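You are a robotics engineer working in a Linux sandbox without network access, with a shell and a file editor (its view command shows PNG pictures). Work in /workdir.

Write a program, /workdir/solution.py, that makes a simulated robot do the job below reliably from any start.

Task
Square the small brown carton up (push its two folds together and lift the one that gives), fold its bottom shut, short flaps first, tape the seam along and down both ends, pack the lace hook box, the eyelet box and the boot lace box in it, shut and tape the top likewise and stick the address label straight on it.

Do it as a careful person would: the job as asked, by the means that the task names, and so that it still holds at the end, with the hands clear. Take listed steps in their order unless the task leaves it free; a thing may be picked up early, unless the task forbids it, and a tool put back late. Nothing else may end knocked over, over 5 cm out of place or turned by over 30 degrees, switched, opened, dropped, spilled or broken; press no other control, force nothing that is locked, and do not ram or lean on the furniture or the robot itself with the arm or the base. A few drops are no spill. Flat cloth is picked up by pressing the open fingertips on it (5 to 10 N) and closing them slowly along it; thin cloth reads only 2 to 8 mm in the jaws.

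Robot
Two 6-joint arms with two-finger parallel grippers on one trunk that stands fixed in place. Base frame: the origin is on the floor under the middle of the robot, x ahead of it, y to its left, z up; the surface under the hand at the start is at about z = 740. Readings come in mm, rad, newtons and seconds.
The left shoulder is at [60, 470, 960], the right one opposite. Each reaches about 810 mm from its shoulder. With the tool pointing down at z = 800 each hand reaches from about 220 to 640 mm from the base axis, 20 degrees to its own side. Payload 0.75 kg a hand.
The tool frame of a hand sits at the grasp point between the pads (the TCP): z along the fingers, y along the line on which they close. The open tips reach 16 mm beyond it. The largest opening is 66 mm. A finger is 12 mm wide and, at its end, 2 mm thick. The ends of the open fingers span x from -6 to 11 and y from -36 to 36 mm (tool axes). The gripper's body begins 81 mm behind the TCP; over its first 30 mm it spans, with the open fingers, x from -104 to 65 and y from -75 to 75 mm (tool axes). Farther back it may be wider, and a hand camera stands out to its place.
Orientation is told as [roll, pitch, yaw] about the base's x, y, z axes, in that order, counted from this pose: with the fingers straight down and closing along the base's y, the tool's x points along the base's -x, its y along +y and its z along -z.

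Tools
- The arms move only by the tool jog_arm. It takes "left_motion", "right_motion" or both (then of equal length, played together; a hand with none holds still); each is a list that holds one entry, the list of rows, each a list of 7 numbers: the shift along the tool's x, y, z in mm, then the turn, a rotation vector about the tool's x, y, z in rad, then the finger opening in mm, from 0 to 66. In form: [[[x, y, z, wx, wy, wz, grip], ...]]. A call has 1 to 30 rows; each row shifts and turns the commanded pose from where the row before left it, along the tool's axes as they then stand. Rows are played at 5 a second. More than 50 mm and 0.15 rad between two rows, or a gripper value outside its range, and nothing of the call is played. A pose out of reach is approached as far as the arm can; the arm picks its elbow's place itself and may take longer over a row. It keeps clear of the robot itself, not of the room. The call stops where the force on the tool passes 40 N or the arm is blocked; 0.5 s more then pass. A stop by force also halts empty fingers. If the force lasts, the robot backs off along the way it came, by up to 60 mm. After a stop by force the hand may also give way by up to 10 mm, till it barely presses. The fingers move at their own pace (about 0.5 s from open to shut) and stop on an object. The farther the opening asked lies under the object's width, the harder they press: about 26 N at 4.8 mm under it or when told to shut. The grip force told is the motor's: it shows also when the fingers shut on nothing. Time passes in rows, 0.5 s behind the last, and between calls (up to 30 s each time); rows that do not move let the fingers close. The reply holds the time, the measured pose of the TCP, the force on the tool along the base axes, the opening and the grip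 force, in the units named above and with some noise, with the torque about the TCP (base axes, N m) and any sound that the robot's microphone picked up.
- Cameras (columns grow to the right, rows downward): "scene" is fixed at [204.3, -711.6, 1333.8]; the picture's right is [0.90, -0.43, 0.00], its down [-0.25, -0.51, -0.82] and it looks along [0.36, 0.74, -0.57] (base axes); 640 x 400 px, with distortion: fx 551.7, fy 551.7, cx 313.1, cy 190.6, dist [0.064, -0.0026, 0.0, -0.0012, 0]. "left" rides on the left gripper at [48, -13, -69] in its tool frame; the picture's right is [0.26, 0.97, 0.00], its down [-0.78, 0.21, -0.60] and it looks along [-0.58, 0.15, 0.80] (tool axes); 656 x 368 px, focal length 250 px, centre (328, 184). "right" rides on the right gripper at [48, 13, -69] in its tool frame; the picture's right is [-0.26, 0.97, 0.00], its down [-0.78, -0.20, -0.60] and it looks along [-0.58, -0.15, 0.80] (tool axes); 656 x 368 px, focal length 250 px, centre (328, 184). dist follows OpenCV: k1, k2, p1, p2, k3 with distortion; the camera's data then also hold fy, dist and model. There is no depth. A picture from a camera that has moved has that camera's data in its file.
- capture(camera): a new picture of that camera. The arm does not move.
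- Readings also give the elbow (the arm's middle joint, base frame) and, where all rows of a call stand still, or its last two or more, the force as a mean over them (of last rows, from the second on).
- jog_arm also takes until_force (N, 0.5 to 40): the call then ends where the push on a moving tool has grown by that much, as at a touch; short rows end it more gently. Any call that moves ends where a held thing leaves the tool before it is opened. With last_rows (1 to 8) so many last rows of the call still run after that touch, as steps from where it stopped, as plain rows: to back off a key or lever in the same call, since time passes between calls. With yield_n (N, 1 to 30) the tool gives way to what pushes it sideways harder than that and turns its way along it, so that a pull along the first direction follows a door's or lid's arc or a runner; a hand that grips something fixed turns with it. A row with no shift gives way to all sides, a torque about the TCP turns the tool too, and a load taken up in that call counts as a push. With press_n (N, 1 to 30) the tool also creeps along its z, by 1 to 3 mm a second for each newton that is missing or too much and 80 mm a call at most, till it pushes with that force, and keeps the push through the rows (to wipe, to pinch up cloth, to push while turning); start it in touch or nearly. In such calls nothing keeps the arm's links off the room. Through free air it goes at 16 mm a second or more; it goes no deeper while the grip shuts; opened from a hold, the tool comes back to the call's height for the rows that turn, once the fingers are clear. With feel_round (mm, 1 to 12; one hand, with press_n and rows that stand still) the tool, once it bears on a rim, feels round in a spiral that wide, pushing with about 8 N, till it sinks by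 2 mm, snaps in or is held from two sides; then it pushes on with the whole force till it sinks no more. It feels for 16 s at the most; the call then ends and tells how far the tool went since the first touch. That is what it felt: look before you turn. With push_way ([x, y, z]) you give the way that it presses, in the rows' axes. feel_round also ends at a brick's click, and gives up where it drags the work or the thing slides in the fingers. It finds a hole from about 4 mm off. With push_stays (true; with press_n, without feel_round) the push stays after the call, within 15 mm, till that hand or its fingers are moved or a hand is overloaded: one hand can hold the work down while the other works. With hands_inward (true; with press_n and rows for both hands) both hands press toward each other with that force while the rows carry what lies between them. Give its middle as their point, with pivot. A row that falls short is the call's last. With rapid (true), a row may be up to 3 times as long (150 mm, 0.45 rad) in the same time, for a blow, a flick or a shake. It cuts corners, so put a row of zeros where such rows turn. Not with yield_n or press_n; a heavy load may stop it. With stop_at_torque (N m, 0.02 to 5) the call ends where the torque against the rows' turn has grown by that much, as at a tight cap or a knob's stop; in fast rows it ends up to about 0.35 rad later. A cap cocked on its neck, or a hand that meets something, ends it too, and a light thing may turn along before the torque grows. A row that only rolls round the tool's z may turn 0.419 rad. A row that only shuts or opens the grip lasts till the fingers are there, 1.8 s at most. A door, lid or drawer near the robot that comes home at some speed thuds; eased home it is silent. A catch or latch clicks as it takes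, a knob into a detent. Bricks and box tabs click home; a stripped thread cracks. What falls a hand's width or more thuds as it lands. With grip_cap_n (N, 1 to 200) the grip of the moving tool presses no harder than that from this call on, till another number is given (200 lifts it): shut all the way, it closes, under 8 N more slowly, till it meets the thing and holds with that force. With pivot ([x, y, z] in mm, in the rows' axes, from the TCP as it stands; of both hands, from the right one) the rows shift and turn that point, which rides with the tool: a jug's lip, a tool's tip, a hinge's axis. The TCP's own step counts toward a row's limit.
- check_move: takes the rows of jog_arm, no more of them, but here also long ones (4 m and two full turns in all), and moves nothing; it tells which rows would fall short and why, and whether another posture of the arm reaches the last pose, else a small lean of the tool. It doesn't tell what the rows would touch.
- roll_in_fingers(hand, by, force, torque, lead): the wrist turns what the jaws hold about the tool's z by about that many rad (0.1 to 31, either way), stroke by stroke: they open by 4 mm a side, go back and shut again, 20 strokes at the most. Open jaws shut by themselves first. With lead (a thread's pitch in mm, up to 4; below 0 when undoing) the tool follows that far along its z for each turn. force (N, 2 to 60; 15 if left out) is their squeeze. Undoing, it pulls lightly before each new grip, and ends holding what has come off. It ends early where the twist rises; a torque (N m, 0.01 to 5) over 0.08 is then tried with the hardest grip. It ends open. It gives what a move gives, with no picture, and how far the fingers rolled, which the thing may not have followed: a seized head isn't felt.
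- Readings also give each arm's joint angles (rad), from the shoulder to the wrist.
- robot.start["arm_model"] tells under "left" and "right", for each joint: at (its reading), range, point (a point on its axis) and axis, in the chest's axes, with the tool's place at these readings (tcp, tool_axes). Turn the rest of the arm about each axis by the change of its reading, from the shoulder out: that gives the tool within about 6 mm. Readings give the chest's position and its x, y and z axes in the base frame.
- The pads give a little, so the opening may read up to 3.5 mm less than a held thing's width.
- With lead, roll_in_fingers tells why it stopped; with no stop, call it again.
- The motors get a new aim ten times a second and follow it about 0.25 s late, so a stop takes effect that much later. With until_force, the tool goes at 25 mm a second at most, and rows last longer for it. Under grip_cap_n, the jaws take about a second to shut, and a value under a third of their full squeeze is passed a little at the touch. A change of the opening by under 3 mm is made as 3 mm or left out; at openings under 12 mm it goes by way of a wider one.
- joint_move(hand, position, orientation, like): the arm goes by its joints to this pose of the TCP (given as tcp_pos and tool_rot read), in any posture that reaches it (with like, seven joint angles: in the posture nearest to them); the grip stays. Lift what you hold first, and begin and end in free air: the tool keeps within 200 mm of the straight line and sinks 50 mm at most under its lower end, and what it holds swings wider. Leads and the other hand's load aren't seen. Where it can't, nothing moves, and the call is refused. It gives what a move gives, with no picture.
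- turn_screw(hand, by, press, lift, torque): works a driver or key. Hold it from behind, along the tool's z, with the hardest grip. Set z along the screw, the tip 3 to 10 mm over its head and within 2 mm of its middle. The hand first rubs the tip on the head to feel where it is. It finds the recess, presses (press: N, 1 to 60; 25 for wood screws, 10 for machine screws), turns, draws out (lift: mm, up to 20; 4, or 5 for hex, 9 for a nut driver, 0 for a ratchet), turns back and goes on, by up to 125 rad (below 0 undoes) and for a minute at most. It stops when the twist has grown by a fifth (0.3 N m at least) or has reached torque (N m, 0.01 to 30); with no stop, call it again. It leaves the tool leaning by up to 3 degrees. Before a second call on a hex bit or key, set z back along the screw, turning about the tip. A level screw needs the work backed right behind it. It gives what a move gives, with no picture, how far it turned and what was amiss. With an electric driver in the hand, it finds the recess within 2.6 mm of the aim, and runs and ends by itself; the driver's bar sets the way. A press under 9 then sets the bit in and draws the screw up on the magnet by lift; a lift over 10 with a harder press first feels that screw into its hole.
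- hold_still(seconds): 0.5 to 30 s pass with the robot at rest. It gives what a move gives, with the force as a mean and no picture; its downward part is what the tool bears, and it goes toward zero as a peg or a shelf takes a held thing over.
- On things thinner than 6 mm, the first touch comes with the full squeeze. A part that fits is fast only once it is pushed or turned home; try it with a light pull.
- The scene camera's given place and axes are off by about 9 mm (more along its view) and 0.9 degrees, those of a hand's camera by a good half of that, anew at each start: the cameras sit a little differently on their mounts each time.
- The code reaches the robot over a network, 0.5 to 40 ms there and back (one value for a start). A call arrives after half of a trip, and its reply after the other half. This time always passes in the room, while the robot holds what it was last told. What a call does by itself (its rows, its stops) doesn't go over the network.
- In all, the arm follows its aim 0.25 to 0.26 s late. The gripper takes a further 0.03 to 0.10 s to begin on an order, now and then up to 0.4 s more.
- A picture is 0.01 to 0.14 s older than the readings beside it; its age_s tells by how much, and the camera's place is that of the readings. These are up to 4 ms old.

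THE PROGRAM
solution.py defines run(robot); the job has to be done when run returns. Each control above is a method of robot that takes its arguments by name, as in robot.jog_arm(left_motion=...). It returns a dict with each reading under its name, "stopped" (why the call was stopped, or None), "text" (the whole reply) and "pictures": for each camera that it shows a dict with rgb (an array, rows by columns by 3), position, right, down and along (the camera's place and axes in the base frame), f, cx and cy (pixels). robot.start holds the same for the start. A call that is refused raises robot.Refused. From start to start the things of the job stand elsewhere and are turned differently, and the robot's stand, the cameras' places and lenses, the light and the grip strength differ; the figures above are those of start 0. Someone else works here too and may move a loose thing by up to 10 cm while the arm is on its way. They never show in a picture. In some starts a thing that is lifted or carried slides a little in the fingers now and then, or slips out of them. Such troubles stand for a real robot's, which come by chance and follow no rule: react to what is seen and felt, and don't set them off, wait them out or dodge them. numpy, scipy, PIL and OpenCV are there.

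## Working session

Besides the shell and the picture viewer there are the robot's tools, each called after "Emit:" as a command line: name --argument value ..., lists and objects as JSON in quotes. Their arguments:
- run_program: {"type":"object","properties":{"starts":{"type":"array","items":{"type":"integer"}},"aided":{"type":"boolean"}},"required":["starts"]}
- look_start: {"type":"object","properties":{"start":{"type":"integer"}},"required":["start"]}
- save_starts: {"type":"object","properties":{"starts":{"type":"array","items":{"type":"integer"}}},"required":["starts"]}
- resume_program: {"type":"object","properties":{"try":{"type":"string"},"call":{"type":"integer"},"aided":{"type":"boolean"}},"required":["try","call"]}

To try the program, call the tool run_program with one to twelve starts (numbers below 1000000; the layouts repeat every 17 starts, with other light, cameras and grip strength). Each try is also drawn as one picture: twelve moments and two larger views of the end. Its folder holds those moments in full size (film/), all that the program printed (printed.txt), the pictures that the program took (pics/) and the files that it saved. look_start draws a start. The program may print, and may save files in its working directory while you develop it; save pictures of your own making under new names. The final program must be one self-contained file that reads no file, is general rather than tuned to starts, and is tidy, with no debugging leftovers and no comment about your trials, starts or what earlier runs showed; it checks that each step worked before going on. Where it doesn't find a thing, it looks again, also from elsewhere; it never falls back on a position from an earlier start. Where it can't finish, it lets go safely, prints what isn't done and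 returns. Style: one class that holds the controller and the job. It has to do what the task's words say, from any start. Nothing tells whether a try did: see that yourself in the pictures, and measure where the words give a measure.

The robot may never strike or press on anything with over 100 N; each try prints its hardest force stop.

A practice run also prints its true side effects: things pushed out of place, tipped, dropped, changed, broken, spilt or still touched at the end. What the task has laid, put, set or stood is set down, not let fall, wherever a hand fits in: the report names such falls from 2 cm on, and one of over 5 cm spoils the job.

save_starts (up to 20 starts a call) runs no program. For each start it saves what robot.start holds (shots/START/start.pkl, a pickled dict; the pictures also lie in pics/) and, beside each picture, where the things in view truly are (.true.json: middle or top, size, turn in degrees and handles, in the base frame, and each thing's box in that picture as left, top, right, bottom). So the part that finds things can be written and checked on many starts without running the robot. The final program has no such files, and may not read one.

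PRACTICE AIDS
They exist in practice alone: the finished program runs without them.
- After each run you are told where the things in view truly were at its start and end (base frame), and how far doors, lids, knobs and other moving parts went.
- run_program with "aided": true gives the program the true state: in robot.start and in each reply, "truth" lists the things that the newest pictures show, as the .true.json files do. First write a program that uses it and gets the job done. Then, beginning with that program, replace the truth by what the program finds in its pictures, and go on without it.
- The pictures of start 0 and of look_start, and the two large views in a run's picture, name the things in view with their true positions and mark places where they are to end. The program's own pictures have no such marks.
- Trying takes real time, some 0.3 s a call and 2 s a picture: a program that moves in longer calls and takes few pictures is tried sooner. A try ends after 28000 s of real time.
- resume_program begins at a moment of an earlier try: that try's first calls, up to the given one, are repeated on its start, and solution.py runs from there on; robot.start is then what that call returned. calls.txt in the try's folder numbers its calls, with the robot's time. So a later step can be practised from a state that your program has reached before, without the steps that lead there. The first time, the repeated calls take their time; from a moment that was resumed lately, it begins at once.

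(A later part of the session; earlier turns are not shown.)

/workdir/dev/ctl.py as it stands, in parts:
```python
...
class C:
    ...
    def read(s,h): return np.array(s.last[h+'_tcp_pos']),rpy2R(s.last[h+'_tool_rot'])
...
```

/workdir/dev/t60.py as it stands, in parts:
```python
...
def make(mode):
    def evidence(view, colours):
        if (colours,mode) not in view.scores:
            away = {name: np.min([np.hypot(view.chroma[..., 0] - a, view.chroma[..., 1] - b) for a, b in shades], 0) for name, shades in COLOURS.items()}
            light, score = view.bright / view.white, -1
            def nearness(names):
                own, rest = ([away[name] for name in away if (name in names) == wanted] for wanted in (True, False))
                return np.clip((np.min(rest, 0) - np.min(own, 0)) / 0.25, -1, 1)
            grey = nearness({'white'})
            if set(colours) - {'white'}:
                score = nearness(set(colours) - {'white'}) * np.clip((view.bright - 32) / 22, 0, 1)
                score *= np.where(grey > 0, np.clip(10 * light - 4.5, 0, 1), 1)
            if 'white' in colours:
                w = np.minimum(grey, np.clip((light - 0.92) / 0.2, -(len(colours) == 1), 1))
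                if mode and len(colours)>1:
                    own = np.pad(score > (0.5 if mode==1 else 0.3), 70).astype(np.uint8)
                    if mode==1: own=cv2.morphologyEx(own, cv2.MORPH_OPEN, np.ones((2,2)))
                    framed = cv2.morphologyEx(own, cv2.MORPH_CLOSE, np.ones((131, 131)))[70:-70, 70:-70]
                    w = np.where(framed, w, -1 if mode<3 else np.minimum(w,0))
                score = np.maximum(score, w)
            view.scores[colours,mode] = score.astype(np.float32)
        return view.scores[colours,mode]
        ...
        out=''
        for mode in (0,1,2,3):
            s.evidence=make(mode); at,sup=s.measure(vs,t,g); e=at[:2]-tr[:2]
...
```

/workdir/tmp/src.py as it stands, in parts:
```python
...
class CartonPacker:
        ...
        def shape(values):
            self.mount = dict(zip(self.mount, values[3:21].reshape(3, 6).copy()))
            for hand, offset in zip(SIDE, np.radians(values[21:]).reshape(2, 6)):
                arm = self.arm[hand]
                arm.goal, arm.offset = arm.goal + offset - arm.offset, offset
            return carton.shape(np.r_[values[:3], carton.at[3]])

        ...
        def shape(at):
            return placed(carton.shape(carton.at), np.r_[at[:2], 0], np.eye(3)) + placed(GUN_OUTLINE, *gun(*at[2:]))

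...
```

```bash
cd /workdir; cat > dev/t61.py <<'E'
import numpy as np,sys
L=[l for f in sys.argv[1:] for l in open(f)]
A=np.array([[list(map(float,p.split())) for p in l.split('|')[1:]] for l in L])
multi=np.array([',' in l.split()[2] for l in L])
for m in range(A.shape[1]):
    e=np.hypot(A[:,m,0]-3,A[:,m,1]); ok=(A[:,m,4]>0.6)&(A[:,m,3]>np.maximum(0.1,1.1-A[:,m,4]))
    print(m,'acc',ok.sum(),'of',len(ok),'acc&bad',(ok&(e>8)).sum(),'rej&good',(~ok&(e<=8)).sum(),'med e',np.median(e).round(2),'share multi pct',np.percentile(A[multi&(e<8),m,4],[2,10,50]).round(2),'single',np.percentile(A[~multi&(e<8),m,4],[2,10,50]).round(2))
m=int(__import__('os').environ.get('M',2))
e=np.hypot(A[:,m,0]-3,A[:,m,1])
for l,x,a in zip(L,e,A):
    if (x>7 or a[m,4]<0.66 or a[m,3]<0.55) and not l.startswith('207 boot'): print(l.rstrip())
E
python3 dev/t61.py tmp/g98.txt tmp/g99.txt
```

```text
0 acc 313 of 325 acc&bad 85 rej&good 4 med e 6.2 share multi pct [0.7  0.78 0.82] single [0.72 0.79 0.94]
1 acc 255 of 325 acc&bad 57 rej&good 53 med e 5.63 share multi pct [0.34 0.43 0.63] single [0.49 0.72 0.93]
2 acc 292 of 325 acc&bad 61 rej&good 22 med e 5.61 share multi pct [0.43 0.55 0.75] single [0.63 0.76 0.94]
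3 acc 309 of 325 acc&bad 78 rej&good 6 med e 6.0 share multi pct [0.6  0.73 0.81] single [0.72 0.79 0.93]
187 eyel 27,28,29,26  z749 y  241 t  0  |  -0.8   0.4  -0.6 0.90 0.79 |  -0.8   0.4  -0.5 0.93 0.36 |  -0.8   0.4  -0.5 0.93 0.64 |  -0.8   0.4  -0.6 0.94 0.76
187 lace 75           z740 y   -2 t  0  |  -3.9   0.6  -0.2 1.00 1.00 |  -4.1   0.7  -0.4 1.00 0.98 |  -4.2   0.6  -0.4 1.00 0.99 |  -3.9   0.6  -0.2 1.00 1.00
187 lace 76           z749 y -203 t  0  |  -4.8  -0.7  -0.8 0.92 1.00 |  -4.8  -0.7  -0.5 0.98 1.00 |  -4.8  -0.7  -0.5 0.98 1.00 |  -4.8  -0.7  -0.8 0.92 1.00
187 eyel 80           z740 y   -1 t  0  |  -3.8   0.5  -0.5 0.97 0.94 |  -4.0   0.5  -0.6 0.98 0.93 |  -4.0   0.5  -0.6 0.98 0.94 |  -3.8   0.5  -0.5 0.97 0.94
187 eyel 86,87        z740 y  -20 t  0  |  -4.1  -2.1  -1.4 0.65 0.63 |  -3.6  -2.9  -1.1 0.64 0.33 |  -3.6  -2.9  -1.1 0.64 0.32 |  -4.0  -2.2  -1.5 0.65 0.47
187 eyel 91           z740 y    2 t  0  |  -4.4   0.4  -1.0 0.98 0.93 |  -4.6   0.5  -1.2 0.98 0.93 |  -4.6   0.5  -1.2 0.98 0.94 |  -4.4   0.4  -1.0 0.98 0.93
187 eyel 92           z749 y -145 t  0  |  -4.6  -0.6  -0.3 0.93 0.82 |  -4.6  -0.6  -0.3 0.93 0.76 |  -4.6  -0.6  -0.3 0.93 0.82 |  -4.6  -0.6  -0.3 0.93 0.82
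187 boot 95           z749 y  325 t  0  |  -4.8  -1.1  -0.3 0.96 0.89 |  -4.9  -1.2  -0.1 0.86 0.89 |  -4.9  -1.3  -0.1 0.86 0.89 |  -4.8  -1.1  -0.3 0.96 0.89
187 boot 97           z783 y -183 t  5  |  -5.7  -1.4  -0.0 0.40 0.89 |  -5.3  -1.0  -0.6 0.96 0.83 |  -5.3  -1.0  -0.6 0.96 0.89 |  -5.7  -1.4  -0.0 0.40 0.89
188 lace 27,28,29,26  z749 y  269 t  0  |  -3.2   2.7  -0.8 0.86 0.98 |  -3.7   3.1   0.1 0.81 0.83 |  -3.6   2.9  -0.2 0.90 0.94 |  -3.2   2.7  -0.6 0.91 0.98
188 lace 80           z749 y  269 t  0  |  -5.3   1.3   0.1 1.00 1.00 |  -5.6   1.4   0.2 1.00 0.99 |  -5.6   1.4   0.2 1.00 0.98 |  -5.3   1.3   0.1 1.00 1.00
188 lace 81           z740 y   -2 t  0  |  -4.4   4.4  -0.6 1.00 0.99 |  -4.5   4.5  -0.9 1.00 0.97 |  -4.7   4.5  -1.0 1.00 0.98 |  -4.4   4.4  -0.6 1.00 0.99
188 eyel 85           z749 y  183 t  0  |  -4.9   0.4  -0.1 1.00 0.94 |  -4.9   0.4  -0.1 1.00 0.94 |  -4.9   0.4  -0.1 1.00 0.94 |  -4.9   0.4  -0.1 1.00 0.94
188 eyel 86           z740 y   -2 t  0  |  -4.6   4.7  -1.0 0.98 0.92 |  -4.8   4.8  -1.3 0.93 0.91 |  -4.8   4.8  -1.3 0.93 0.92 |  -4.6   4.7  -1.0 0.98 0.92
188 boot 90           z749 y   99 t  0  |  -4.6   0.7   0.1 1.00 0.90 |  -4.5   0.8  -0.0 1.00 0.90 |  -4.5   0.8  -0.0 1.00 0.90 |  -4.6   0.7   0.1 1.00 0.90
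188 boot 91           z740 y    0 t  0  |  -4.9   4.2  -0.7 1.00 0.94 |  -4.9   4.2  -0.7 1.00 0.93 |  -4.9   4.2  -0.7 1.00 0.94 |  -4.9   4.2  -0.7 1.00 0.94
188 boot 92           z783 y -175 t  5  |  -7.2  -0.5   2.2 0.86 0.88 |  -5.3   2.5  -1.5 0.97 0.61 |  -5.3   2.5  -1.5 0.97 0.77 |  -7.0  -0.2   2.0 0.80 0.86
189 lace 27,28,29,26  z749 y  133 t  0  |   4.0  -8.4  -1.6 0.95 1.00 |   3.2  -8.2  -1.3 0.98 0.82 |   3.0  -8.1  -1.0 0.99 0.91 |   4.0  -8.4  -1.6 0.95 1.00
189 eyel 27,28,29,26  z749 y  219 t  0  |   5.9  -6.6  -0.8 0.89 0.84 |   5.9  -6.6  -0.8 0.86 0.38 |   5.9  -6.6  -0.8 0.90 0.84 |   5.9  -6.6  -0.8 0.90 0.84
189 boot 27,28,29,26  z749 y  302 t  0  |   7.1  -7.3  -1.3 0.72 0.81 |   6.9  -6.5  -1.1 0.77 0.74 |   6.7  -6.5  -1.0 0.76 0.76 |   7.1  -7.2  -1.3 0.73 0.81
189 lace 75           z749 y  133 t  0  |   2.9  -8.3  -1.2 1.00 1.00 |   2.6  -8.1  -1.0 1.00 0.99 |   2.6  -8.2  -1.1 1.00 0.98 |   2.9  -8.3  -1.2 1.00 1.00
189 lace 77           z749 y -194 t  0  |  -3.3  -6.0  -1.7 0.95 1.00 |  -3.4  -5.9  -1.6 1.00 0.99 |  -3.4  -5.9  -1.5 1.00 1.00 |  -3.3  -6.0  -1.7 0.95 1.00
189 eyel 80           z749 y  219 t  0  |   4.4  -7.8  -1.1 1.00 0.94 |   4.4  -7.8  -1.1 1.00 0.94 |   4.4  -7.8  -1.1 1.00 0.94 |   4.4  -7.8  -1.1 1.00 0.94
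189 boot 84,85        z749 y  302 t  0  |   8.0  -8.6  -1.3 0.87 0.84 |   8.1  -9.2  -1.4 0.83 0.51 |   8.1  -9.2  -1.3 0.85 0.80 |   8.0  -8.6  -1.3 0.87 0.84
189 eyel 86,87        z749 y  218 t  0  |   6.3  -9.3  -1.8 0.86 0.84 |   6.4  -9.3  -1.6 0.82 0.68 |   6.3  -9.3  -1.6 0.84 0.84 |   6.3  -9.3  -1.8 0.86 0.84
189 eyel 90           z749 y  218 t  0  |   4.5  -7.6  -1.1 1.00 0.95 |   4.5  -7.6  -1.1 1.00 0.95 |   4.5  -7.6  -1.1 1.00 0.95 |   4.5  -7.6  -1.1 1.00 0.95
189 eyel 92           z749 y -136 t  0  |  -2.3  -8.4  -1.3 1.00 0.67 |  -2.3  -8.4  -1.3 1.00 0.67 |  -2.3  -8.4  -1.3 1.00 0.67 |  -2.3  -8.4  -1.3 1.00 0.67
189 boot 95           z749 y  302 t  0  |   5.2  -7.6  -1.2 0.91 0.94 |   5.6  -7.5  -0.8 0.97 0.93 |   5.6  -7.5  -0.8 0.97 0.94 |   5.2  -7.6  -1.2 0.98 0.94
189 boot 96           z740 y    7 t  0  |  -1.0  -6.2  -2.3 1.00 0.93 |  -1.0  -6.2  -2.3 1.00 0.92 |  -1.0  -6.2  -2.3 1.00 0.93 |  -1.0  -6.2  -2.3 1.00 0.93
189 boot 97           z783 y -172 t  3  |  -5.6  -6.9  -1.2 0.44 0.76 |  -5.1  -5.5  -2.9 0.90 0.65 |  -5.1  -5.5  -2.9 0.90 0.73 |  -5.6  -6.9  -1.2 0.44 0.76
190 eyel 27,28,29,26  z749 y  209 t  0  |   4.6   1.9   1.0 0.59 0.78 |   4.6   1.9   0.7 0.60 0.30 |   4.6   2.0   1.0 0.64 0.56 |   4.6   1.9   0.9 0.63 0.73
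190 boot 32,33,34     z749 y  293 t  0  |   4.5   1.8  -1.1 0.89 0.83 |   4.3   2.4  -0.6 0.61 0.52 |   4.3   2.4  -0.6 0.61 0.51 |   4.5   1.9  -1.0 0.94 0.76
190 boot 102,103      z749 y  293 t  0  |   6.9   0.3  -0.3 0.58 0.79 |   7.1  -0.2  -0.3 0.57 0.47 |   7.1  -0.2  -0.3 0.58 0.52 |   6.9   0.3  -0.2 0.70 0.72
190 boot 120          z740 y   -1 t  0  |  -8.6   1.6  -0.1 1.00 0.97 |  -8.6   1.6  -0.2 1.00 0.96 |  -8.6   1.6  -0.2 1.00 0.97 |  -8.6   1.6  -0.1 1.00 0.97
191 boot 27,28,29,26  z749 y  183 t  0  |   9.0  -0.4  -0.7 0.54 0.79 |  10.0   0.5  -0.7 0.58 0.49 |  10.0   0.6  -0.5 0.60 0.52 |   9.0  -0.2  -0.8 0.58 0.73
192 lace 27,28,29,26  z749 y  203 t  0  |  -3.4   3.1  -0.5 0.91 0.99 |  -4.0   3.1  -0.5 0.92 0.93 |  -4.4   3.0  -0.6 0.93 0.94 |  -3.4   3.1  -0.5 0.91 0.99
192 boot 27,28,29,26  z749 y   33 t  0  |  -3.7   6.4   0.7 0.68 0.78 |  -1.8   6.3   1.3 0.44 0.60 |  -1.7   6.3   1.1 0.48 0.63 |  -4.2   6.2   1.1 0.57 0.74
192 lace 71           z749 y  203 t  0  |  -3.4   2.8  -0.5 1.00 1.00 |  -3.8   3.1  -0.4 1.00 0.99 |  -3.8   3.1  -0.4 1.00 0.98 |  -3.4   2.8  -0.4 1.00 1.00
192 lace 72           z779 y   35 t  0  |  -5.0   3.8  -0.5 1.00 0.99 |  -5.1   3.8  -0.8 1.00 0.97 |  -5.3   3.8  -0.9 1.00 0.97 |  -5.0   3.8  -0.5 1.00 0.99
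192 eyel 77           z779 y   38 t  0  |  -6.4   3.4  -0.8 0.97 0.92 |  -6.5   3.4  -1.0 0.94 0.92 |  -6.5   3.4  -1.0 0.94 0.92 |  -6.4   3.4  -0.8 0.97 0.92
192 boot 81           z749 y   32 t  0  |  -4.6   4.4  -0.9 1.00 0.94 |  -4.6   4.7  -1.0 1.00 0.93 |  -4.6   4.7  -1.0 1.00 0.94 |  -4.6   4.4  -0.9 1.00 0.94
192 boot 82           z783 y -176 t  2  |  -3.8   2.6   0.3 0.64 0.88 |  -3.3   3.5  -0.8 0.84 0.84 |  -3.3   3.4  -0.7 0.89 0.87 |  -3.9   2.6   0.3 0.72 0.88
193 eyel 27,28,29,26  z749 y  280 t  0  |   0.3  -0.2   0.1 0.76 0.81 |   0.4  -0.1   0.2 0.76 0.48 |   0.4  -0.1   0.2 0.76 0.62 |   0.4  -0.1   0.2 0.75 0.77
193 boot 27,28,29,26  z749 y  196 t  0  |  -0.1   0.2  -0.3 0.52 0.78 |  -0.4   1.0  -0.4 0.49 0.48 |  -0.5   1.2  -0.2 0.50 0.60 |  -0.1   0.3  -0.2 0.52 0.74
193 lace 85           z740 y    2 t  0  |  -3.9   1.3  -0.5 1.00 0.98 |  -4.1   1.5  -1.2 0.91 0.96 |  -4.3   1.5  -1.3 0.92 0.96 |  -3.9   1.3  -0.5 1.00 0.98
193 eyel 90           z740 y    0 t  0  |  -4.9   1.9  -1.4 0.90 0.91 |  -5.2   1.9  -1.9 0.79 0.90 |  -5.2   1.9  -1.9 0.79 0.91 |  -4.9   1.9  -1.4 0.90 0.91
194 boot 27,28,29,26  z749 y  147 t  0  |   2.2   3.9   0.1 0.65 0.79 |   4.0   4.0   0.3 0.65 0.62 |   4.0   4.1   0.5 0.65 0.64 |   2.3   3.8   0.2 0.67 0.75
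194 boot 86           z783 y -180 t  3  |   2.3   0.8   3.8 0.85 0.85 |   3.7   4.8  -0.8 0.60 0.48 |   3.7   4.8  -0.8 0.62 0.57 |   2.3   1.5   3.8 0.60 0.81
195 lace 72           z749 y  330 t  0  |  -5.7  -0.3   0.5 0.92 0.99 |  -5.6  -0.5   0.3 0.83 0.97 |  -5.7  -0.6  -0.2 0.73 0.96 |  -5.7  -0.3   0.5 0.92 0.99
195 lace 73           z740 y    1 t  0  |  -4.4   0.0  -0.3 0.98 0.99 |  -4.7   0.0  -0.4 1.00 0.98 |  -4.8  -0.0  -0.4 1.00 0.98 |  -4.4   0.0  -0.3 0.98 0.99
195 eyel 77           z749 y  244 t  0  |  -5.4  -1.3  -0.0 0.81 0.93 |  -5.4  -1.3  -0.0 0.81 0.92 |  -5.4  -1.3  -0.0 0.81 0.92 |  -5.4  -1.3  -0.0 0.81 0.93
195 eyel 78           z740 y   -2 t  0  |  -5.2   0.7  -0.7 0.93 0.91 |  -5.5   0.7  -1.0 0.93 0.91 |  -5.5   0.7  -1.0 0.93 0.91 |  -5.2   0.7  -0.7 0.93 0.91
195 boot 82           z749 y  160 t  0  |  -6.9  -1.3   0.5 1.00 0.92 |  -7.0  -1.5   0.8 0.89 0.92 |  -7.0  -1.5   0.8 0.89 0.93 |  -6.9  -1.3   0.5 1.00 0.92
195 boot 83           z740 y    2 t  0  |  -5.3   0.6  -0.3 1.00 0.94 |  -5.3   0.6  -0.3 1.00 0.93 |  -5.3   0.6  -0.3 1.00 0.94 |  -5.3   0.6  -0.3 1.00 0.94
195 boot 84           z783 y -171 t  3  |  -5.7  -3.1   4.0 0.79 0.84 |  -4.1   1.4  -1.1 0.47 0.57 |  -4.0   1.4  -1.1 0.44 0.70 |  -5.8  -2.5   4.0 0.64 0.82
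196 boot 27,28,29,26  z749 y  308 t  0  |  -4.0 -43.8 -78.0 0.38 0.62 |  -2.4  -0.5   0.9 0.70 0.58 |  -1.9  -0.5   0.9 0.71 0.64 |  -1.4  -1.0   0.4 0.79 0.80
196 lace 80           z749 y  137 t  0  |  -4.2  -2.7   0.5 1.00 1.00 |  -4.5  -2.4   0.6 1.00 0.99 |  -4.6  -2.4   0.6 1.00 0.98 |  -4.2  -2.7   0.5 1.00 1.00
196 lace 81           z740 y    0 t  0  |  -4.2   1.1  -0.4 1.00 0.98 |  -4.4   1.3  -1.0 0.98 0.96 |  -4.6   1.3  -1.1 0.97 0.97 |  -4.2   1.1  -0.4 1.00 0.98
196 eyel 85           z749 y  224 t  0  |  -4.3  -2.7   0.4 1.00 0.94 |  -4.3  -2.7   0.4 1.00 0.94 |  -4.3  -2.7   0.4 1.00 0.94 |  -4.3  -2.7   0.4 1.00 0.94
196 eyel 86           z740 y   -2 t  0  |  -5.7   0.8  -2.2 0.93 0.91 |  -5.9   0.7  -2.7 0.83 0.91 |  -5.9   0.7  -2.7 0.83 0.91 |  -5.7   0.8  -2.2 0.93 0.91
196 boot 90           z749 y  308 t  0  |  -3.4  -2.8   0.5 1.00 0.91 |  -4.8  -2.7   0.5 1.00 0.91 |  -4.8  -2.7   0.5 1.00 0.92 |  -3.4  -2.8   0.5 1.00 0.91
196 boot 91           z740 y   -4 t  0  |  -5.3   1.1  -0.9 0.97 0.93 |  -5.3   1.1  -0.9 0.97 0.92 |  -5.3   1.1  -0.9 0.97 0.93 |  -5.3   1.1  -0.9 0.97 0.93
198 eyel 27,28,29,26  z749 y  204 t  0  |  -1.0  -1.5   0.4 0.75 0.78 |  -9.7   9.0  88.9 0.40 0.27 |  -1.0   1.4  54.4 0.18 0.43 |  -1.0  -1.6   0.3 0.75 0.73
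198 boot 27,28,29,26  z749 y  288 t  0  |  -1.2  -2.3   0.3 0.68 0.78 |  -1.2  -1.1   0.5 0.62 0.57 |  -1.2  -1.1   0.5 0.63 0.57 |  -1.2  -1.9   0.3 0.79 0.73
198 lace 83           z749 y  117 t  0  |  -4.7  -1.3  -0.8 0.96 0.99 |  -5.0  -0.8  -0.4 0.85 0.97 |  -5.0  -0.8  -0.4 0.78 0.96 |  -4.7  -1.3  -0.8 0.96 0.99
198 lace 85           z749 y -196 t  0  |  -5.6  -0.1  -0.7 1.00 1.00 |  -5.7  -0.1  -0.5 1.00 1.00 |  -5.7  -0.1  -0.5 1.00 1.00 |  -5.6  -0.1  -0.7 1.00 1.00
198 eyel 89           z740 y   -1 t  0  |  -4.0   0.9  -1.4 1.00 0.93 |  -4.2   0.9  -1.6 1.00 0.92 |  -4.2   0.9  -1.6 1.00 0.93 |  -4.0   0.9  -1.4 1.00 0.93
198 eyel 90           z749 y -134 t  0  |  -5.0  -0.1  -0.2 0.97 0.82 |  -5.0  -0.1  -0.2 0.96 0.68 |  -5.0  -0.1  -0.2 0.97 0.82 |  -5.0  -0.1  -0.2 0.97 0.82
198 boot 93           z749 y  288 t  0  |  -4.2  -1.7  -0.5 0.95 0.90 |  -4.2  -1.9  -0.2 0.86 0.89 |  -4.2  -1.9  -0.2 0.86 0.90 |  -4.2  -1.7  -0.5 0.95 0.90
198 boot 94           z740 y    1 t  0  |  -4.1   1.3  -0.6 1.00 0.95 |  -4.1   1.3  -0.6 1.00 0.94 |  -4.1   1.3  -0.6 1.00 0.95 |  -4.1   1.3  -0.6 1.00 0.95
198 boot 95           z783 y -174 t  2  |  -8.3  -2.1   2.5 0.56 0.87 |  -2.4  -1.3  -2.2 0.44 0.54 |  -2.2  -1.3  -2.2 0.41 0.76 |  -4.6  -4.0   2.6 0.44 0.86
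199 boot 27,28,29,26  z749 y   49 t  0  |   1.6   1.9   0.6 0.69 0.79 |   1.5   1.2   0.3 0.59 0.49 |   1.8   1.3   0.5 0.63 0.53 |   1.6   1.8   0.6 0.71 0.73
199 boot 100,101      z749 y  430 t  0  | 593.0 -651.7 -40.8 0.04 0.08 | 578.6 -658.5 -41.2 0.00 0.00 | 578.6 -658.5 -41.2 0.00 0.00 | 596.5 -647.9 -39.7 0.00 0.00
199 boot 100,101      z740 y  430 t  0  | 689.4 -636.3 -87.6 0.39 0.88 | 608.6 -654.3 -41.4 0.00 0.00 | 608.6 -654.3 -41.4 0.00 0.00 | 690.3 -678.3 -89.4 0.00 0.00
199 boot 107,108      z740 y  430 t  0  | 694.4 -641.8 -86.9 0.45 0.90 | 828.0 -788.8 -41.5 0.00 0.00 | 828.0 -788.8 -41.5 0.00 0.00 | 694.6 -641.8 -90.0 0.00 0.00
199 boot 114,115      z740 y  430 t  0  | 694.7 -628.4 -86.7 0.39 0.89 | 779.1 -785.6 -46.9 0.00 0.00 | 779.1 -785.6 -46.9 0.00 0.00 | 695.1 -641.6 -86.9 0.00 0.00
199 boot 121,122      z740 y  430 t  0  | 694.8 -626.1 -86.9 0.41 0.93 | 1002.1 -675.6 -14.5 0.00 0.00 | 1002.1 -675.6 -14.5 0.00 0.00 | 694.7 -621.6 -86.5 0.00 0.00
200 boot 27,28,29,26  z749 y   80 t  0  |   2.0  -2.6  -0.2 0.66 0.79 |   5.0  -3.4  -1.5 0.50 0.54 |   5.1  -3.3  -1.5 0.49 0.56 |   2.0  -2.5  -0.4 0.66 0.73
201 lace 70           z749 y   24 t  0  |  -5.3   1.2  -0.1 1.00 1.00 |  -5.5   1.3  -1.4 0.84 0.96 |  -5.7   1.2  -1.5 0.82 0.96 |  -5.3   1.2  -0.1 1.00 1.00
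201 eyel 75           z749 y   16 t  0  |  -5.5   1.1  -0.9 1.00 0.92 |  -5.5   1.2  -1.2 0.95 0.91 |  -5.5   1.2  -1.2 0.95 0.92 |  -5.5   1.1  -0.9 1.00 0.92
201 eyel 76           z749 y -141 t  0  |  -1.7   0.3   0.5 0.88 0.63 |  -1.7   0.3   0.5 0.88 0.56 |  -1.7   0.3   0.5 0.88 0.63 |  -1.7   0.3   0.5 0.88 0.63
201 boot 79           z749 y  192 t  0  |  -6.4   0.4   0.4 1.00 0.93 |  -6.4   0.3   0.5 1.00 0.93 |  -6.4   0.3   0.5 1.00 0.93 |  -6.4   0.4   0.4 1.00 0.93
201 boot 83,84        z749 y  133 t  0  |  -2.7   1.7  -0.9 0.64 0.82 |  -1.8  -1.0   1.0 0.63 0.55 |  -1.8  -1.0   1.0 0.63 0.58 |  -2.4  -0.1   0.6 0.66 0.77
201 boot 87           z749 y  133 t  0  |  -5.4   0.7   0.9 1.00 0.93 |  -5.4   0.6   1.0 1.00 0.93 |  -5.4   0.6   1.0 1.00 0.93 |  -5.4   0.7   0.9 1.00 0.93
201 boot 88           z749 y   15 t  0  |  -5.4   1.2   0.1 1.00 0.91 |  -5.6   1.2  -0.2 0.91 0.91 |  -5.7   1.2  -0.2 0.91 0.92 |  -5.4   1.2   0.1 1.00 0.91
202 boot 27,28,29,26  z749 y  144 t  0  |   8.4   0.7   0.6 0.75 0.80 |   8.2   0.5   0.8 0.74 0.55 |   8.2   0.5   0.8 0.74 0.57 |   8.4   0.6   0.7 0.78 0.74
202 lace 76           z749 y -201 t  0  |  12.6   0.6   0.9 0.98 1.00 |  12.6   0.7   0.9 1.00 1.00 |  12.6   0.7   0.9 1.00 1.00 |  12.6   0.6   0.9 0.98 1.00
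202 eyel 81           z749 y -146 t  0  |  12.2   0.5   0.4 0.89 0.72 |  12.2   0.5   0.4 0.89 0.71 |  12.2   0.5   0.4 0.89 0.71 |  12.2   0.5   0.4 0.89 0.72
202 boot 86           z783 y -189 t 10  |  14.8  -1.4  -1.1 0.56 0.88 |  14.3  -1.0  -0.4 0.92 0.88 |  14.3  -1.0  -0.4 0.92 0.88 |  14.8  -1.4  -1.1 0.56 0.88
203 eyel 27,28,29,26  z749 y   14 t  0  |   2.1   6.0   0.1 0.69 0.72 |   2.2   5.7   0.1 0.73 0.40 |   2.2   5.7   0.1 0.73 0.42 |   2.2   5.6   0.1 0.75 0.61
203 boot 27,28,29,26  z749 y  -68 t  0  |   0.2  11.0   1.2 0.48 0.75 |   5.0   3.1   0.4 0.40 0.44 |   5.0   3.1   0.4 0.41 0.46 |   2.7   3.0   0.5 0.43 0.65
203 lace 94           z781 y   52 t  0  |  -7.0   4.0   0.8 1.00 0.99 |  -7.4   4.9   0.9 0.65 0.95 |  -7.5   4.9   0.9 0.65 0.96 |  -7.0   4.0   0.8 1.00 0.99
203 eyel 98           z749 y   46 t  0  |  -7.3   4.7  -0.3 0.90 0.91 | -12.9   3.5  -0.2 0.88 0.92 | -12.9   3.5  -0.2 0.88 0.92 |  -7.3   4.7  -0.3 0.90 0.91
203 eyel 99           z749 y -166 t  0  |   0.3   5.9   1.0 0.88 0.60 |   0.3   5.9   1.0 0.88 0.41 |   0.3   5.9   1.0 0.88 0.59 |   0.3   5.9   1.0 0.88 0.59
203 boot 102          z749 y  -35 t  0  |   0.8  12.4   7.7 0.50 0.86 |   1.1  13.4   8.6 0.51 0.84 |   0.9  13.7   9.0 0.50 0.84 |   2.5   9.0   3.7 0.56 0.86
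203 boot 104          z783 y -208 t  5  |  -3.2   4.3   4.1 0.80 0.79 |  -1.2   7.2   0.3 0.70 0.57 |  -1.2   7.2   0.3 0.70 0.56 |  -3.1   4.4   4.0 0.76 0.78
204 eyel 27,28,29,26  z749 y  241 t  0  |   1.8   0.7  -1.0 0.70 0.78 |   1.8   1.0  -1.2 0.82 0.36 |   1.8   0.9  -1.2 0.78 0.47 |   1.8   0.8  -0.9 0.74 0.68
204 lace 106,107      z740 y   -3 t  0  |  -2.3  -0.3  -1.2 0.79 0.56 |  -1.9  -0.9  -1.2 0.74 0.52 |  -2.0  -0.9  -1.1 0.73 0.56 |  -2.3  -0.3  -1.2 0.79 0.56
204 lace 106,107      z740 y   -3 t  0  | -158.0 -244.0  28.0 0.00 0.88 | -158.0 -244.0  28.0 0.00 0.87 | -158.0 -244.0  28.0 0.00 0.87 | -158.0 -244.0  28.0 0.00 0.88
204 lace 128          z749 y -220 t  3  |  -4.5   1.2  -0.7 0.98 0.99 |  -4.2   1.0  -0.8 1.00 0.97 |  -4.4   1.3  -0.8 1.00 0.96 |  -4.5   1.2  -0.7 0.98 0.99
204 eyel 141,142      z740 y  -23 t  0  |  -1.5  -0.3  -0.1 0.78 0.78 |  -1.0  -0.7  -0.3 0.73 0.50 |  -1.0  -0.7  -0.3 0.74 0.58 |  -1.4  -0.2  -0.2 0.82 0.73
204 eyel 151,152      z740 y  -22 t  0  |  -8.8  -1.1  -0.2 0.73 0.80 |  -1.3  -1.6   0.2 0.75 0.49 |  -1.3  -1.6   0.2 0.75 0.57 |  -8.6  -1.0  -0.0 0.62 0.75
204 eyel 155          z740 y  -22 t  0  | -11.9   3.5  -0.0 1.00 0.94 | -10.1   3.3   0.3 0.97 0.92 | -10.1   3.3   0.3 0.97 0.93 | -11.9   3.5  -0.0 1.00 0.94
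204 eyel 163,164      z740 y  -20 t  0  |  -8.6   0.1  -0.6 0.64 0.80 | -21.1   0.3  -1.2 0.36 0.52 | -21.1   0.4  -1.5 0.36 0.55 |  -3.2  -0.1  -0.5 0.56 0.72
204 eyel 173,174      z740 y  -20 t  0  |  -9.0  -0.3  -0.9 0.64 0.79 |  -3.8  -0.9  -0.3 0.51 0.51 |  -9.1  -0.7  -0.7 0.57 0.61 |  -8.9  -0.2  -0.8 0.60 0.76
204 eyel 177          z740 y  -20 t  0  |  -6.7   3.9  -0.1 1.00 0.94 | -11.2   3.8   0.5 0.94 0.93 | -11.2   3.8   0.5 0.94 0.94 |  -6.7   3.9  -0.1 1.00 0.94
205 lace 29,30,31,28  z749 y  269 t  0  |  -4.0   0.5  -0.5 0.94 0.99 |  -4.0   0.5  -0.3 0.95 0.95 |  -4.3   0.4  -0.1 0.96 0.95 |  -4.0   0.5  -0.5 0.94 0.99
205 eyel 29,30,31,28  z749 y  183 t  0  |  -4.6   0.1   0.1 0.80 0.83 |  -4.6   0.1   0.1 0.82 0.73 |  -4.6   0.0   0.1 0.82 0.79 |  -4.6   0.1   0.1 0.78 0.83
205 boot 29,30,31,28  z749 y   99 t  0  |  -4.8  -0.8  -0.5 0.72 0.82 |  -3.4  -1.1  -0.9 0.75 0.63 |  -3.4  -1.1  -0.9 0.76 0.65 |  -4.7  -0.9  -0.4 0.77 0.78
205 lace 81           z749 y  269 t  0  |  -8.2  -1.8  -0.2 0.94 0.99 |  -8.8  -1.4   0.3 0.95 0.97 |  -8.8  -1.4   0.2 0.94 0.97 |  -8.2  -1.8  -0.2 0.94 0.99
205 lace 82           z740 y   -1 t  0  |  -5.0   4.0  -0.5 1.00 0.99 |  -5.3   4.1  -0.9 1.00 0.98 |  -5.4   4.1  -0.9 1.00 0.97 |  -5.0   4.0  -0.5 1.00 0.99
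205 lace 83           z749 y -197 t  0  |  -3.7   0.6  -0.8 0.97 1.00 |  -4.0   0.8  -0.7 0.98 1.00 |  -4.0   0.8  -0.7 0.98 1.00 |  -3.7   0.6  -0.8 0.97 1.00
205 eyel 86           z749 y  183 t  0  |  -7.4  -2.3  -0.3 0.99 0.93 |  -7.4  -2.3  -0.3 0.99 0.93 |  -7.4  -2.3  -0.3 0.99 0.93 |  -7.4  -2.3  -0.3 0.99 0.93
205 eyel 87           z740 y   -1 t  0  |  -5.9   3.4  -1.9 0.95 0.91 |  -6.1   3.3  -2.5 0.83 0.91 |  -6.1   3.3  -2.5 0.83 0.92 |  -5.9   3.4  -1.9 0.95 0.91
205 boot 91           z749 y   99 t  0  |  -7.7  -2.5  -0.1 0.99 0.92 |  -7.7  -2.5  -0.0 0.99 0.92 |  -7.7  -2.5  -0.0 0.99 0.92 |  -7.7  -2.5  -0.1 0.99 0.92
205 boot 92           z740 y    0 t  0  |  -4.7   3.6  -1.2 1.00 0.94 |  -4.7   3.6  -1.2 1.00 0.93 |  -4.7   3.6  -1.2 1.00 0.94 |  -4.7   3.6  -1.2 1.00 0.94
205 boot 93           z783 y -177 t  4  |  -7.1  -0.4   3.2 0.88 0.87 |  -5.5   2.6  -0.6 0.76 0.65 |  -5.5   2.6  -0.5 0.76 0.76 |  -6.9  -0.0   3.0 0.79 0.86
206 lace 27,28,29,26  z749 y  133 t  0  |   3.4  -9.5  -1.5 0.92 1.00 |   2.9  -9.5  -0.8 0.93 0.71 |   2.5  -9.3  -0.4 0.97 0.90 |   3.4  -9.5  -1.5 0.93 1.00
206 eyel 27,28,29,26  z749 y  219 t  0  |   4.3  -8.2  -0.8 0.71 0.79 |   4.4  -8.0  -0.4 0.73 0.35 |   4.3  -8.0  -0.5 0.73 0.55 |   4.4  -8.0  -0.5 0.76 0.73
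206 boot 27,28,29,26  z749 y  302 t  0  |   6.1  -8.5  -1.0 0.70 0.80 |   5.8  -7.7  -0.5 0.72 0.72 |   5.5  -7.8  -0.5 0.69 0.73 |   6.1  -8.5  -1.0 0.70 0.79
206 lace 78           z749 y  133 t  0  |   2.5  -9.2  -1.2 0.95 1.00 |   2.6  -9.1  -1.0 1.00 0.99 |   2.6  -9.2  -1.1 1.00 0.98 |   2.5  -9.2  -1.2 0.95 1.00
206 lace 80           z749 y -197 t  0  |  -2.0  -5.7  -0.7 0.96 1.00 |  -2.1  -5.6  -0.7 1.00 1.00 |  -2.1  -5.6  -0.7 0.96 1.00 |  -2.0  -5.7  -0.7 0.96 1.00
206 eyel 83           z749 y  219 t  0  |   4.9  -8.5  -1.0 1.00 0.94 |   4.9  -8.5  -1.0 1.00 0.94 |   4.9  -8.5  -1.0 1.00 0.94 |   4.9  -8.5  -1.0 1.00 0.94
206 eyel 85           z749 y -143 t  0  |  -0.8  -6.8  -1.1 1.00 0.53 |  -0.8  -6.8  -1.2 1.00 0.50 |  -0.8  -6.8  -1.2 1.00 0.53 |  -0.8  -6.8  -1.1 1.00 0.53
206 boot 88           z749 y  302 t  0  |  17.2  -7.0  -1.2 0.63 0.93 |   4.8  -8.4  -0.8 0.96 0.93 |   4.8  -8.4  -0.8 0.96 0.93 |   4.6  -8.5  -1.1 0.96 0.93
206 boot 90           z783 y -173 t  7  |  -7.9 -16.9   7.5 0.24 0.39 |  -4.2  -6.4  -0.1 0.16 0.14 |  -4.2  -6.4  -0.1 0.16 0.22 |  -6.1 -12.9   6.9 0.16 0.39
208 boot 27,28,29,26  z749 y  183 t  0  |   8.3  -5.0   0.1 0.58 0.77 |   9.8   0.1  -0.5 0.51 0.49 |   9.8   0.5  -0.7 0.51 0.52 |   9.1  -0.3  -0.7 0.55 0.72
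209 lace 72           z749 y  203 t  0  |  -5.6   1.3  -0.4 0.98 0.99 |  -5.9   1.4  -0.0 0.93 0.97 |  -6.0   1.5   0.1 0.93 0.96 |  -5.6   1.3  -0.4 0.98 0.99
209 lace 73           z779 y   35 t  0  |  -4.3   2.2  -0.2 1.00 0.99 |  -4.4   2.3  -0.4 1.00 0.97 |  -4.6   2.2  -0.4 1.00 0.97 |  -4.3   2.2  -0.2 1.00 0.99
209 eyel 77           z749 y  117 t  0  |  -5.6   0.6  -0.1 0.91 0.93 |  -5.6   0.6  -0.1 0.91 0.92 |  -5.6   0.6  -0.1 0.91 0.92 |  -5.6   0.6  -0.1 0.91 0.93
209 eyel 78           z779 y   32 t  0  |  -4.0   2.5  -0.7 1.00 0.93 |  -4.0   2.5  -1.0 1.00 0.92 |  -4.0   2.5  -1.0 1.00 0.93 |  -4.0   2.5  -0.7 1.00 0.93
209 eyel 79           z749 y -145 t  0  |  -3.9   1.5   0.2 0.88 0.80 |  -3.9   1.6   0.2 0.82 0.80 |  -3.9   1.6   0.2 0.82 0.80 |  -3.9   1.5   0.2 0.88 0.80
209 boot 82           z749 y   33 t  0  |  -4.3   2.1  -0.7 1.00 0.92 |  -4.3   2.3  -0.9 1.00 0.91 |  -4.3   2.3  -0.9 1.00 0.92 |  -4.3   2.1  -0.7 1.00 0.92
209 boot 83           z783 y -188 t  6  |  -5.5   0.0   2.0 0.68 0.89 |  -4.9   2.4  -1.0 1.00 0.81 |  -4.9   2.4  -1.0 1.00 0.86 |  -5.5   0.3   1.6 0.64 0.89
```

```bash
cd /workdir; python3 - <<'E'
s=open('dev/t60.py').read()
a=s.index("                if mode and len"); b=s.index("                score = np.maximum(score, w)")
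s=s[:a]+'''                if mode and len(colours)>1:
                    k={1:41,2:31}[mode]
                    wide = cv2.dilate(np.uint8(cv2.blur(np.float32((grey > 0) & (light > 0.7)), (k, k)) > 0.9), np.ones((k+4, k+4)))
                    framed = cv2.morphologyEx(np.uint8(score > 0.3), cv2.MORPH_CLOSE, np.ones((131, 131)), borderValue=0)
                    w = np.where(wide > framed, -1, w)
'''+s[b:]
s=s.replace("for mode in (0,1,2,3)","for mode in (0,1,2)")
open('dev/t60.py','w').write(s)
open('dev/t61.py','w').write('''import numpy as np,sys
L=[l for f in sys.argv[1:] for l in open(f)]
A=np.array([[list(map(float,p.split())) for p in l.split('|')[1:]] for l in L]); R=np.array([l[:3] for l in L])
multi=np.array([',' in l.split()[2] for l in L])
for r in set(R): A[R==r,:,:2]-=np.median(A[R==r][:,1,:2],0)
E=np.hypot(A[...,0],A[...,1]); OK=(A[...,4]>0.6)&(A[...,3]>np.maximum(0.1,1.1-A[...,4]))
for m in range(A.shape[1]):
    e=E[:,m]; ok=OK[:,m]
    print(m,'acc',ok.sum(),'of',len(ok),'acc&bad',(ok&(e>9)).sum(),'rej&good',(~ok&(e<=9)).sum(),'med e',np.median(e).round(2),'share multi pct',np.percentile(A[multi&(e<8),m,4],[2,10,50]).round(2),'single',np.percentile(A[~multi&(e<8),m,4],[2,10,50]).round(2))
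for l,e,ok,a in zip(L,E,OK,A):
    if (ok[1]!=ok[0] or (ok[1] and e[1]>9) or abs(e[1]-e[0])>3) and not l.startswith(('207 boot','199 boot')): print(l.split('|')[0],*[f'| {x:.0f} {b[2]:.0f} {b[3]:.2f} {b[4]:.2f}' for x,b in zip(e,a)])
''')
E
(timeout 560 python3 dev/t60.py 099 > tmp/g99.txt & timeout 560 python3 dev/t60.py 098 > tmp/g98.txt; wait); python3 dev/t61.py tmp/g98.txt tmp/g99.txt; grep '^207 boot' tmp/g99.txt | head -4
```

```text
0 acc 313 of 325 acc&bad 25 rej&good 4 med e 1.75 share multi pct [0.71 0.78 0.82] single [0.71 0.81 0.93]
1 acc 204 of 325 acc&bad 5 rej&good 97 med e 1.75 share multi pct [0.57 0.78 0.81] single [0.21 0.37 0.64]
2 acc 188 of 325 acc&bad 4 rej&good 114 med e 1.8 share multi pct [0.47 0.59 0.77] single [0.21 0.36 0.61]
187 lace 75           z740 y   -2 t  0   | 1 -0 1.00 1.00 | 1 -0 1.00 0.52 | 1 -0 1.00 0.51
187 lace 76           z749 y -203 t  0   | 1 -1 0.92 1.00 | 68 -7 0.00 0.00 | 68 -7 0.00 0.00
187 eyel 80           z740 y   -1 t  0   | 1 -0 0.97 0.94 | 1 -0 0.97 0.49 | 1 -0 0.97 0.53
187 eyel 91           z740 y    2 t  0   | 1 -1 0.98 0.93 | 1 -1 0.98 0.48 | 1 -1 0.98 0.51
188 lace 81           z740 y   -2 t  0   | 2 -1 1.00 0.99 | 2 -1 1.00 0.44 | 2 -1 1.00 0.44
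188 lace 82           z749 y -195 t  0   | 2 -0 0.93 1.00 | 2 -0 0.95 0.24 | 2 -0 0.98 0.24
188 eyel 86           z740 y   -2 t  0   | 2 -1 0.98 0.92 | 2 -1 0.98 0.38 | 2 -1 0.98 0.38
188 boot 90           z749 y   99 t  0   | 2 0 1.00 0.90 | 2 0 1.00 0.56 | 2 0 1.00 0.57
188 boot 92           z783 y -175 t  5   | 4 2 0.86 0.88 | 1 -2 0.91 0.84 | 1 -2 0.92 0.75
189 lace 76           z740 y    6 t  0   | 4 -2 1.00 0.99 | 4 -2 1.00 0.37 | 4 -2 1.00 0.37
189 lace 77           z749 y -194 t  0   | 7 -2 0.95 1.00 | 7 -1 0.95 0.19 | 7 -2 0.95 0.19
189 eyel 91           z740 y    6 t  0   | 5 -2 1.00 0.92 | 5 -2 0.98 0.31 | 5 -2 1.00 0.31
189 boot 95           z749 y  302 t  0   | 1 -1 0.91 0.94 | 2 -1 0.99 0.55 | 2 -1 0.99 0.56
189 boot 96           z740 y    7 t  0   | 5 -2 1.00 0.93 | 5 -2 1.00 0.46 | 5 -2 1.00 0.47
189 boot 97           z783 y -172 t  3   | 10 -1 0.44 0.76 | 10 -1 0.44 0.76 | 9 -3 0.52 0.48
190 boot 27,28,29,26  z749 y  293 t  0   | 38 -75 0.35 0.68 | 43 -86 0.35 0.68 | 2 0 0.61 0.73
190 boot 32,33,34     z749 y  293 t  0   | 2 -1 0.89 0.83 | 1 -1 0.63 0.53 | 1 -1 0.62 0.52
190 lace 98           z740 y   -4 t  0   | 1 1 0.90 1.00 | 1 1 0.92 0.43 | 1 1 0.92 0.43
190 lace 110          z740 y   -7 t  0   | 0 1 0.98 1.00 | 0 1 1.00 0.44 | 0 1 1.00 0.44
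190 lace 111          z749 y -189 t  0   | 2 0 1.00 1.00 | 2 0 1.00 0.23 | 2 0 1.00 0.28
190 eyel 115          z740 y    0 t  0   | 1 0 1.00 0.96 | 1 0 1.00 0.39 | 1 0 1.00 0.39
190 boot 119          z749 y  293 t  0   | 3 -0 0.98 0.90 | 3 0 0.99 0.59 | 3 0 0.97 0.59
190 boot 120          z740 y   -1 t  0   | 12 -0 1.00 0.97 | 12 -0 1.00 0.50 | 12 -0 1.00 0.50
191 lace 74           z749 y   14 t  0   | 0 -1 0.98 1.00 | 0 -1 0.98 0.42 | 0 -1 0.97 0.40
191 lace 75           z749 y -192 t  0   | 1 -1 0.97 1.00 | 1 -0 1.00 0.22 | 1 -0 1.00 0.22
191 eyel 79           z749 y    1 t  0   | 0 -1 0.98 0.93 | 0 -1 0.98 0.39 | 0 -1 0.98 0.41
192 lace 72           z779 y   35 t  0   | 1 -0 1.00 0.99 | 2 -0 1.00 0.49 | 2 -0 1.00 0.47
192 lace 73           z749 y -190 t  8   | 3 -0 1.00 1.00 | 3 1 1.00 0.30 | 2 1 1.00 0.30
192 eyel 77           z779 y   38 t  0   | 3 -1 0.97 0.92 | 3 -1 0.97 0.48 | 3 -1 0.97 0.48
193 lace 85           z740 y    2 t  0   | 4 -0 1.00 0.98 | 4 -1 1.00 0.43 | 4 -1 1.00 0.43
193 lace 86           z749 y -194 t  0   | 2 0 1.00 1.00 | 2 0 1.00 0.22 | 2 1 1.00 0.22
193 eyel 90           z740 y    0 t  0   | 5 -1 0.90 0.91 | 5 -1 0.81 0.36 | 5 -1 0.84 0.36
193 boot 95           z740 y    2 t  0   | 3 -1 1.00 0.93 | 3 -1 1.00 0.48 | 3 -1 1.00 0.49
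194 lace 75           z740 y   -1 t  0   | 1 0 1.00 1.00 | 1 0 1.00 0.46 | 1 0 1.00 0.46
194 lace 76           z749 y -199 t  0   | 2 -0 0.95 1.00 | 2 0 1.00 0.20 | 2 0 1.00 0.20
194 eyel 80           z740 y   -3 t  0   | 1 -0 1.00 0.93 | 1 -0 0.98 0.43 | 1 -0 0.98 0.43
194 boot 85           z740 y   -6 t  0   | 0 -0 1.00 0.95 | 0 -0 1.00 0.53 | 0 -0 1.00 0.54
195 lace 73           z740 y    1 t  0   | 1 -0 0.98 0.99 | 1 -0 1.00 0.52 | 1 -0 1.00 0.52
195 lace 74           z749 y -190 t  0   | 3 -0 0.97 1.00 | 3 -0 0.95 0.20 | 3 -0 0.95 0.20
195 eyel 78           z740 y   -2 t  0   | 2 -1 0.93 0.91 | 2 -1 0.93 0.57 | 2 -1 0.93 0.57
195 boot 83           z740 y    2 t  0   | 1 -0 1.00 0.94 | 1 -0 1.00 0.50 | 1 -0 1.00 0.50
196 lace 81           z740 y    0 t  0   | 2 -0 1.00 0.98 | 3 -0 1.00 0.43 | 3 -0 1.00 0.43
196 lace 82           z749 y -201 t  0   | 3 -0 1.00 1.00 | 3 0 1.00 0.23 | 3 0 1.00 0.23
196 eyel 86           z740 y   -2 t  0   | 3 -2 0.93 0.91 | 3 -2 0.96 0.43 | 3 -2 0.96 0.43
196 boot 90           z749 y  308 t  0   | 2 0 1.00 0.91 | 2 0 1.00 0.58 | 2 0 1.00 0.58
197 lace 78           z779 y   27 t  0   | 2 1 1.00 0.99 | 3 1 1.00 0.44 | 3 1 1.00 0.44
197 lace 79           z749 y -199 t  0   | 4 1 1.00 1.00 | 4 1 1.00 0.22 | 4 1 1.00 0.22
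197 eyel 83           z779 y   24 t  0   | 2 -1 0.93 0.92 | 3 -0 0.93 0.41 | 3 -1 0.95 0.41
198 lace 84           z740 y    0 t  0   | 3 -0 1.00 1.00 | 3 -0 1.00 0.42 | 3 -0 1.00 0.42
198 lace 85           z749 y -196 t  0   | 2 -1 1.00 1.00 | 2 -0 1.00 0.21 | 2 -0 1.00 0.21
198 eyel 89           z740 y   -1 t  0   | 2 -1 1.00 0.93 | 2 -1 1.00 0.38 | 2 -1 1.00 0.38
198 boot 93           z749 y  288 t  0   | 0 -0 0.95 0.90 | 1 -0 0.91 0.53 | 1 -0 0.92 0.54
198 boot 94           z740 y    1 t  0   | 3 -1 1.00 0.95 | 3 -1 1.00 0.57 | 3 -1 1.00 0.56
199 lace 86           z779 y   51 t  0   | 1 1 0.85 1.00 | 1 1 0.92 0.47 | 1 1 0.93 0.47
199 eyel 91           z779 y   50 t  0   | 1 0 1.00 0.94 | 1 0 1.00 0.48 | 1 0 1.00 0.48
200 lace 84           z779 y   79 t  0   | 2 -1 0.97 0.98 | 2 -0 0.95 0.55 | 2 -0 0.97 0.55
200 lace 85           z749 y -197 t  0   | 2 -1 1.00 1.00 | 2 -0 0.97 0.23 | 2 -0 0.97 0.23
200 eyel 89           z779 y   80 t  0   | 2 -2 0.80 0.90 | 1 -2 0.77 0.60 | 1 -2 0.77 0.59
200 boot 94           z749 y   80 t  0   | 0 -1 1.00 0.92 | 0 -1 1.00 0.53 | 0 -1 1.00 0.52
201 lace 70           z749 y   24 t  0   | 1 -0 1.00 1.00 | 2 0 0.98 0.39 | 2 0 0.98 0.39
201 lace 71           z749 y -198 t  0   | 3 -0 0.97 1.00 | 63 -24 0.00 0.00 | 63 -24 0.00 0.00
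201 eyel 75           z749 y   16 t  0   | 2 -1 1.00 0.92 | 2 -1 1.00 0.40 | 2 -1 1.00 0.40
201 boot 88           z749 y   15 t  0   | 2 0 1.00 0.91 | 2 0 1.00 0.53 | 2 0 1.00 0.51
202 lace 75           z740 y   -3 t  0   | 2 0 1.00 0.98 | 2 1 1.00 0.48 | 2 1 1.00 0.48
202 lace 76           z749 y -201 t  0   | 4 1 0.98 1.00 | 4 1 0.98 0.28 | 4 1 0.98 0.25
202 eyel 80           z740 y   -4 t  0   | 1 -0 0.95 0.91 | 1 -0 0.95 0.54 | 1 -0 0.95 0.54
202 boot 84           z749 y  144 t  0   | 1 0 1.00 0.91 | 1 0 1.00 0.60 | 1 0 1.00 0.63
203 lace 94           z781 y   52 t  0   | 7 1 1.00 0.99 | 7 1 0.75 0.42 | 7 1 0.75 0.42
203 lace 95           z749 y -217 t  0   | 0 1 0.97 1.00 | 0 2 0.95 0.20 | 0 2 0.95 0.20
203 eyel 98           z749 y   46 t  0   | 8 -0 0.90 0.91 | 8 -0 0.90 0.40 | 8 -0 0.90 0.40
203 boot 103          z749 y  -28 t  0   | 1 1 0.95 0.89 | 1 1 0.85 0.46 | 1 1 0.88 0.49
204 lace 84           z740 y   -3 t  0   | 1 0 1.00 1.00 | 1 0 1.00 0.47 | 1 0 1.00 0.47
204 lace 96           z740 y   -1 t  0   | 1 -0 1.00 1.00 | 1 -0 1.00 0.45 | 1 -0 1.00 0.45
204 lace 127          z740 y   -3 t  0   | 1 -1 1.00 1.00 | 1 -0 1.00 0.46 | 1 -1 1.00 0.45
204 lace 128          z749 y -220 t  3   | 4 -1 0.98 0.99 | 14 1 0.25 0.19 | 14 1 0.26 0.19
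204 eyel 132          z740 y  -22 t  0   | 1 -1 1.00 0.93 | 1 -1 1.00 0.41 | 1 -1 1.00 0.42
204 eyel 145          z740 y  -23 t  0   | 2 -1 0.98 0.93 | 2 -0 0.98 0.39 | 2 -1 0.98 0.41
204 eyel 155          z740 y  -22 t  0   | 12 -0 1.00 0.94 | 74 -17 0.60 0.93 | 74 -17 0.60 0.93
204 eyel 167          z740 y  -20 t  0   | 2 -1 0.98 0.92 | 2 -1 0.98 0.53 | 2 -1 0.98 0.53
204 eyel 177          z740 y  -20 t  0   | 7 -0 1.00 0.94 | 69 -18 0.72 0.92 | 69 -18 0.72 0.92
205 lace 82           z740 y   -1 t  0   | 3 -0 1.00 0.99 | 4 -0 1.00 0.51 | 4 -0 1.00 0.51
205 lace 83           z749 y -197 t  0   | 1 -1 0.97 1.00 | 1 -0 0.95 0.21 | 1 -0 0.95 0.21
205 eyel 87           z740 y   -1 t  0   | 3 -2 0.95 0.91 | 3 -2 0.97 0.49 | 3 -2 0.97 0.49
205 boot 92           z740 y    0 t  0   | 3 -1 1.00 0.94 | 3 -1 1.00 0.55 | 3 -1 1.00 0.56
206 lace 79           z740 y    6 t  0   | 5 -2 1.00 0.98 | 5 -2 1.00 0.47 | 5 -2 1.00 0.47
206 lace 80           z749 y -197 t  0   | 4 -1 0.96 1.00 | 4 -1 0.96 0.21 | 4 -1 0.96 0.21
206 eyel 84           z740 y    4 t  0   | 5 -3 0.90 0.90 | 5 -3 0.81 0.45 | 5 -3 0.83 0.45
206 boot 88           z749 y  302 t  0   | 16 -1 0.63 0.93 | 4 -1 0.97 0.52 | 4 -1 0.97 0.53
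206 boot 89           z740 y    7 t  0   | 5 -3 0.99 0.92 | 5 -3 0.99 0.51 | 5 -3 0.99 0.49
207 lace 78           z740 y   -3 t  0   | 0 1 0.69 1.00 | 0 2 0.81 0.57 | 0 2 0.80 0.57
207 lace 79           z749 y -198 t  0   | 1 -0 1.00 1.00 | 1 -0 1.00 0.26 | 1 -0 1.00 0.25
209 lace 73           z779 y   35 t  0   | 1 -0 1.00 0.99 | 1 -0 1.00 0.42 | 1 -0 1.00 0.42
209 lace 74           z749 y -200 t  0   | 1 -0 0.97 1.00 | 47 -11 0.12 0.30 | 47 -11 0.12 0.30
209 eyel 78           z779 y   32 t  0   | 1 -1 1.00 0.93 | 1 -1 1.00 0.38 | 1 -1 1.00 0.36
207 boot 27,28,29,26  z749 y  293 t  0  |   3.8   2.0   0.3 0.81 0.83 |   3.4   2.2   0.2 0.71 0.66 |   3.4   2.1   0.2 0.69 0.69
207 boot 87           z749 y  293 t  0  |  23.8  -0.9  -0.0 0.98 0.92 |   2.7  -0.2   0.2 1.00 0.53 |   2.7  -0.2   0.2 0.99 0.54
207 boot 88           z749 y  293 t  0  |  41.4  -1.1   0.1 0.97 0.92 |   3.5   0.0   0.2 1.00 0.77 |   3.5   0.1   0.2 1.00 0.76
207 boot 89           z749 y  293 t  0  |  59.9  -1.7   0.1 0.96 0.92 |   4.3  -0.0   0.2 1.00 0.75 |   4.3   0.0   0.2 1.00 0.75
```

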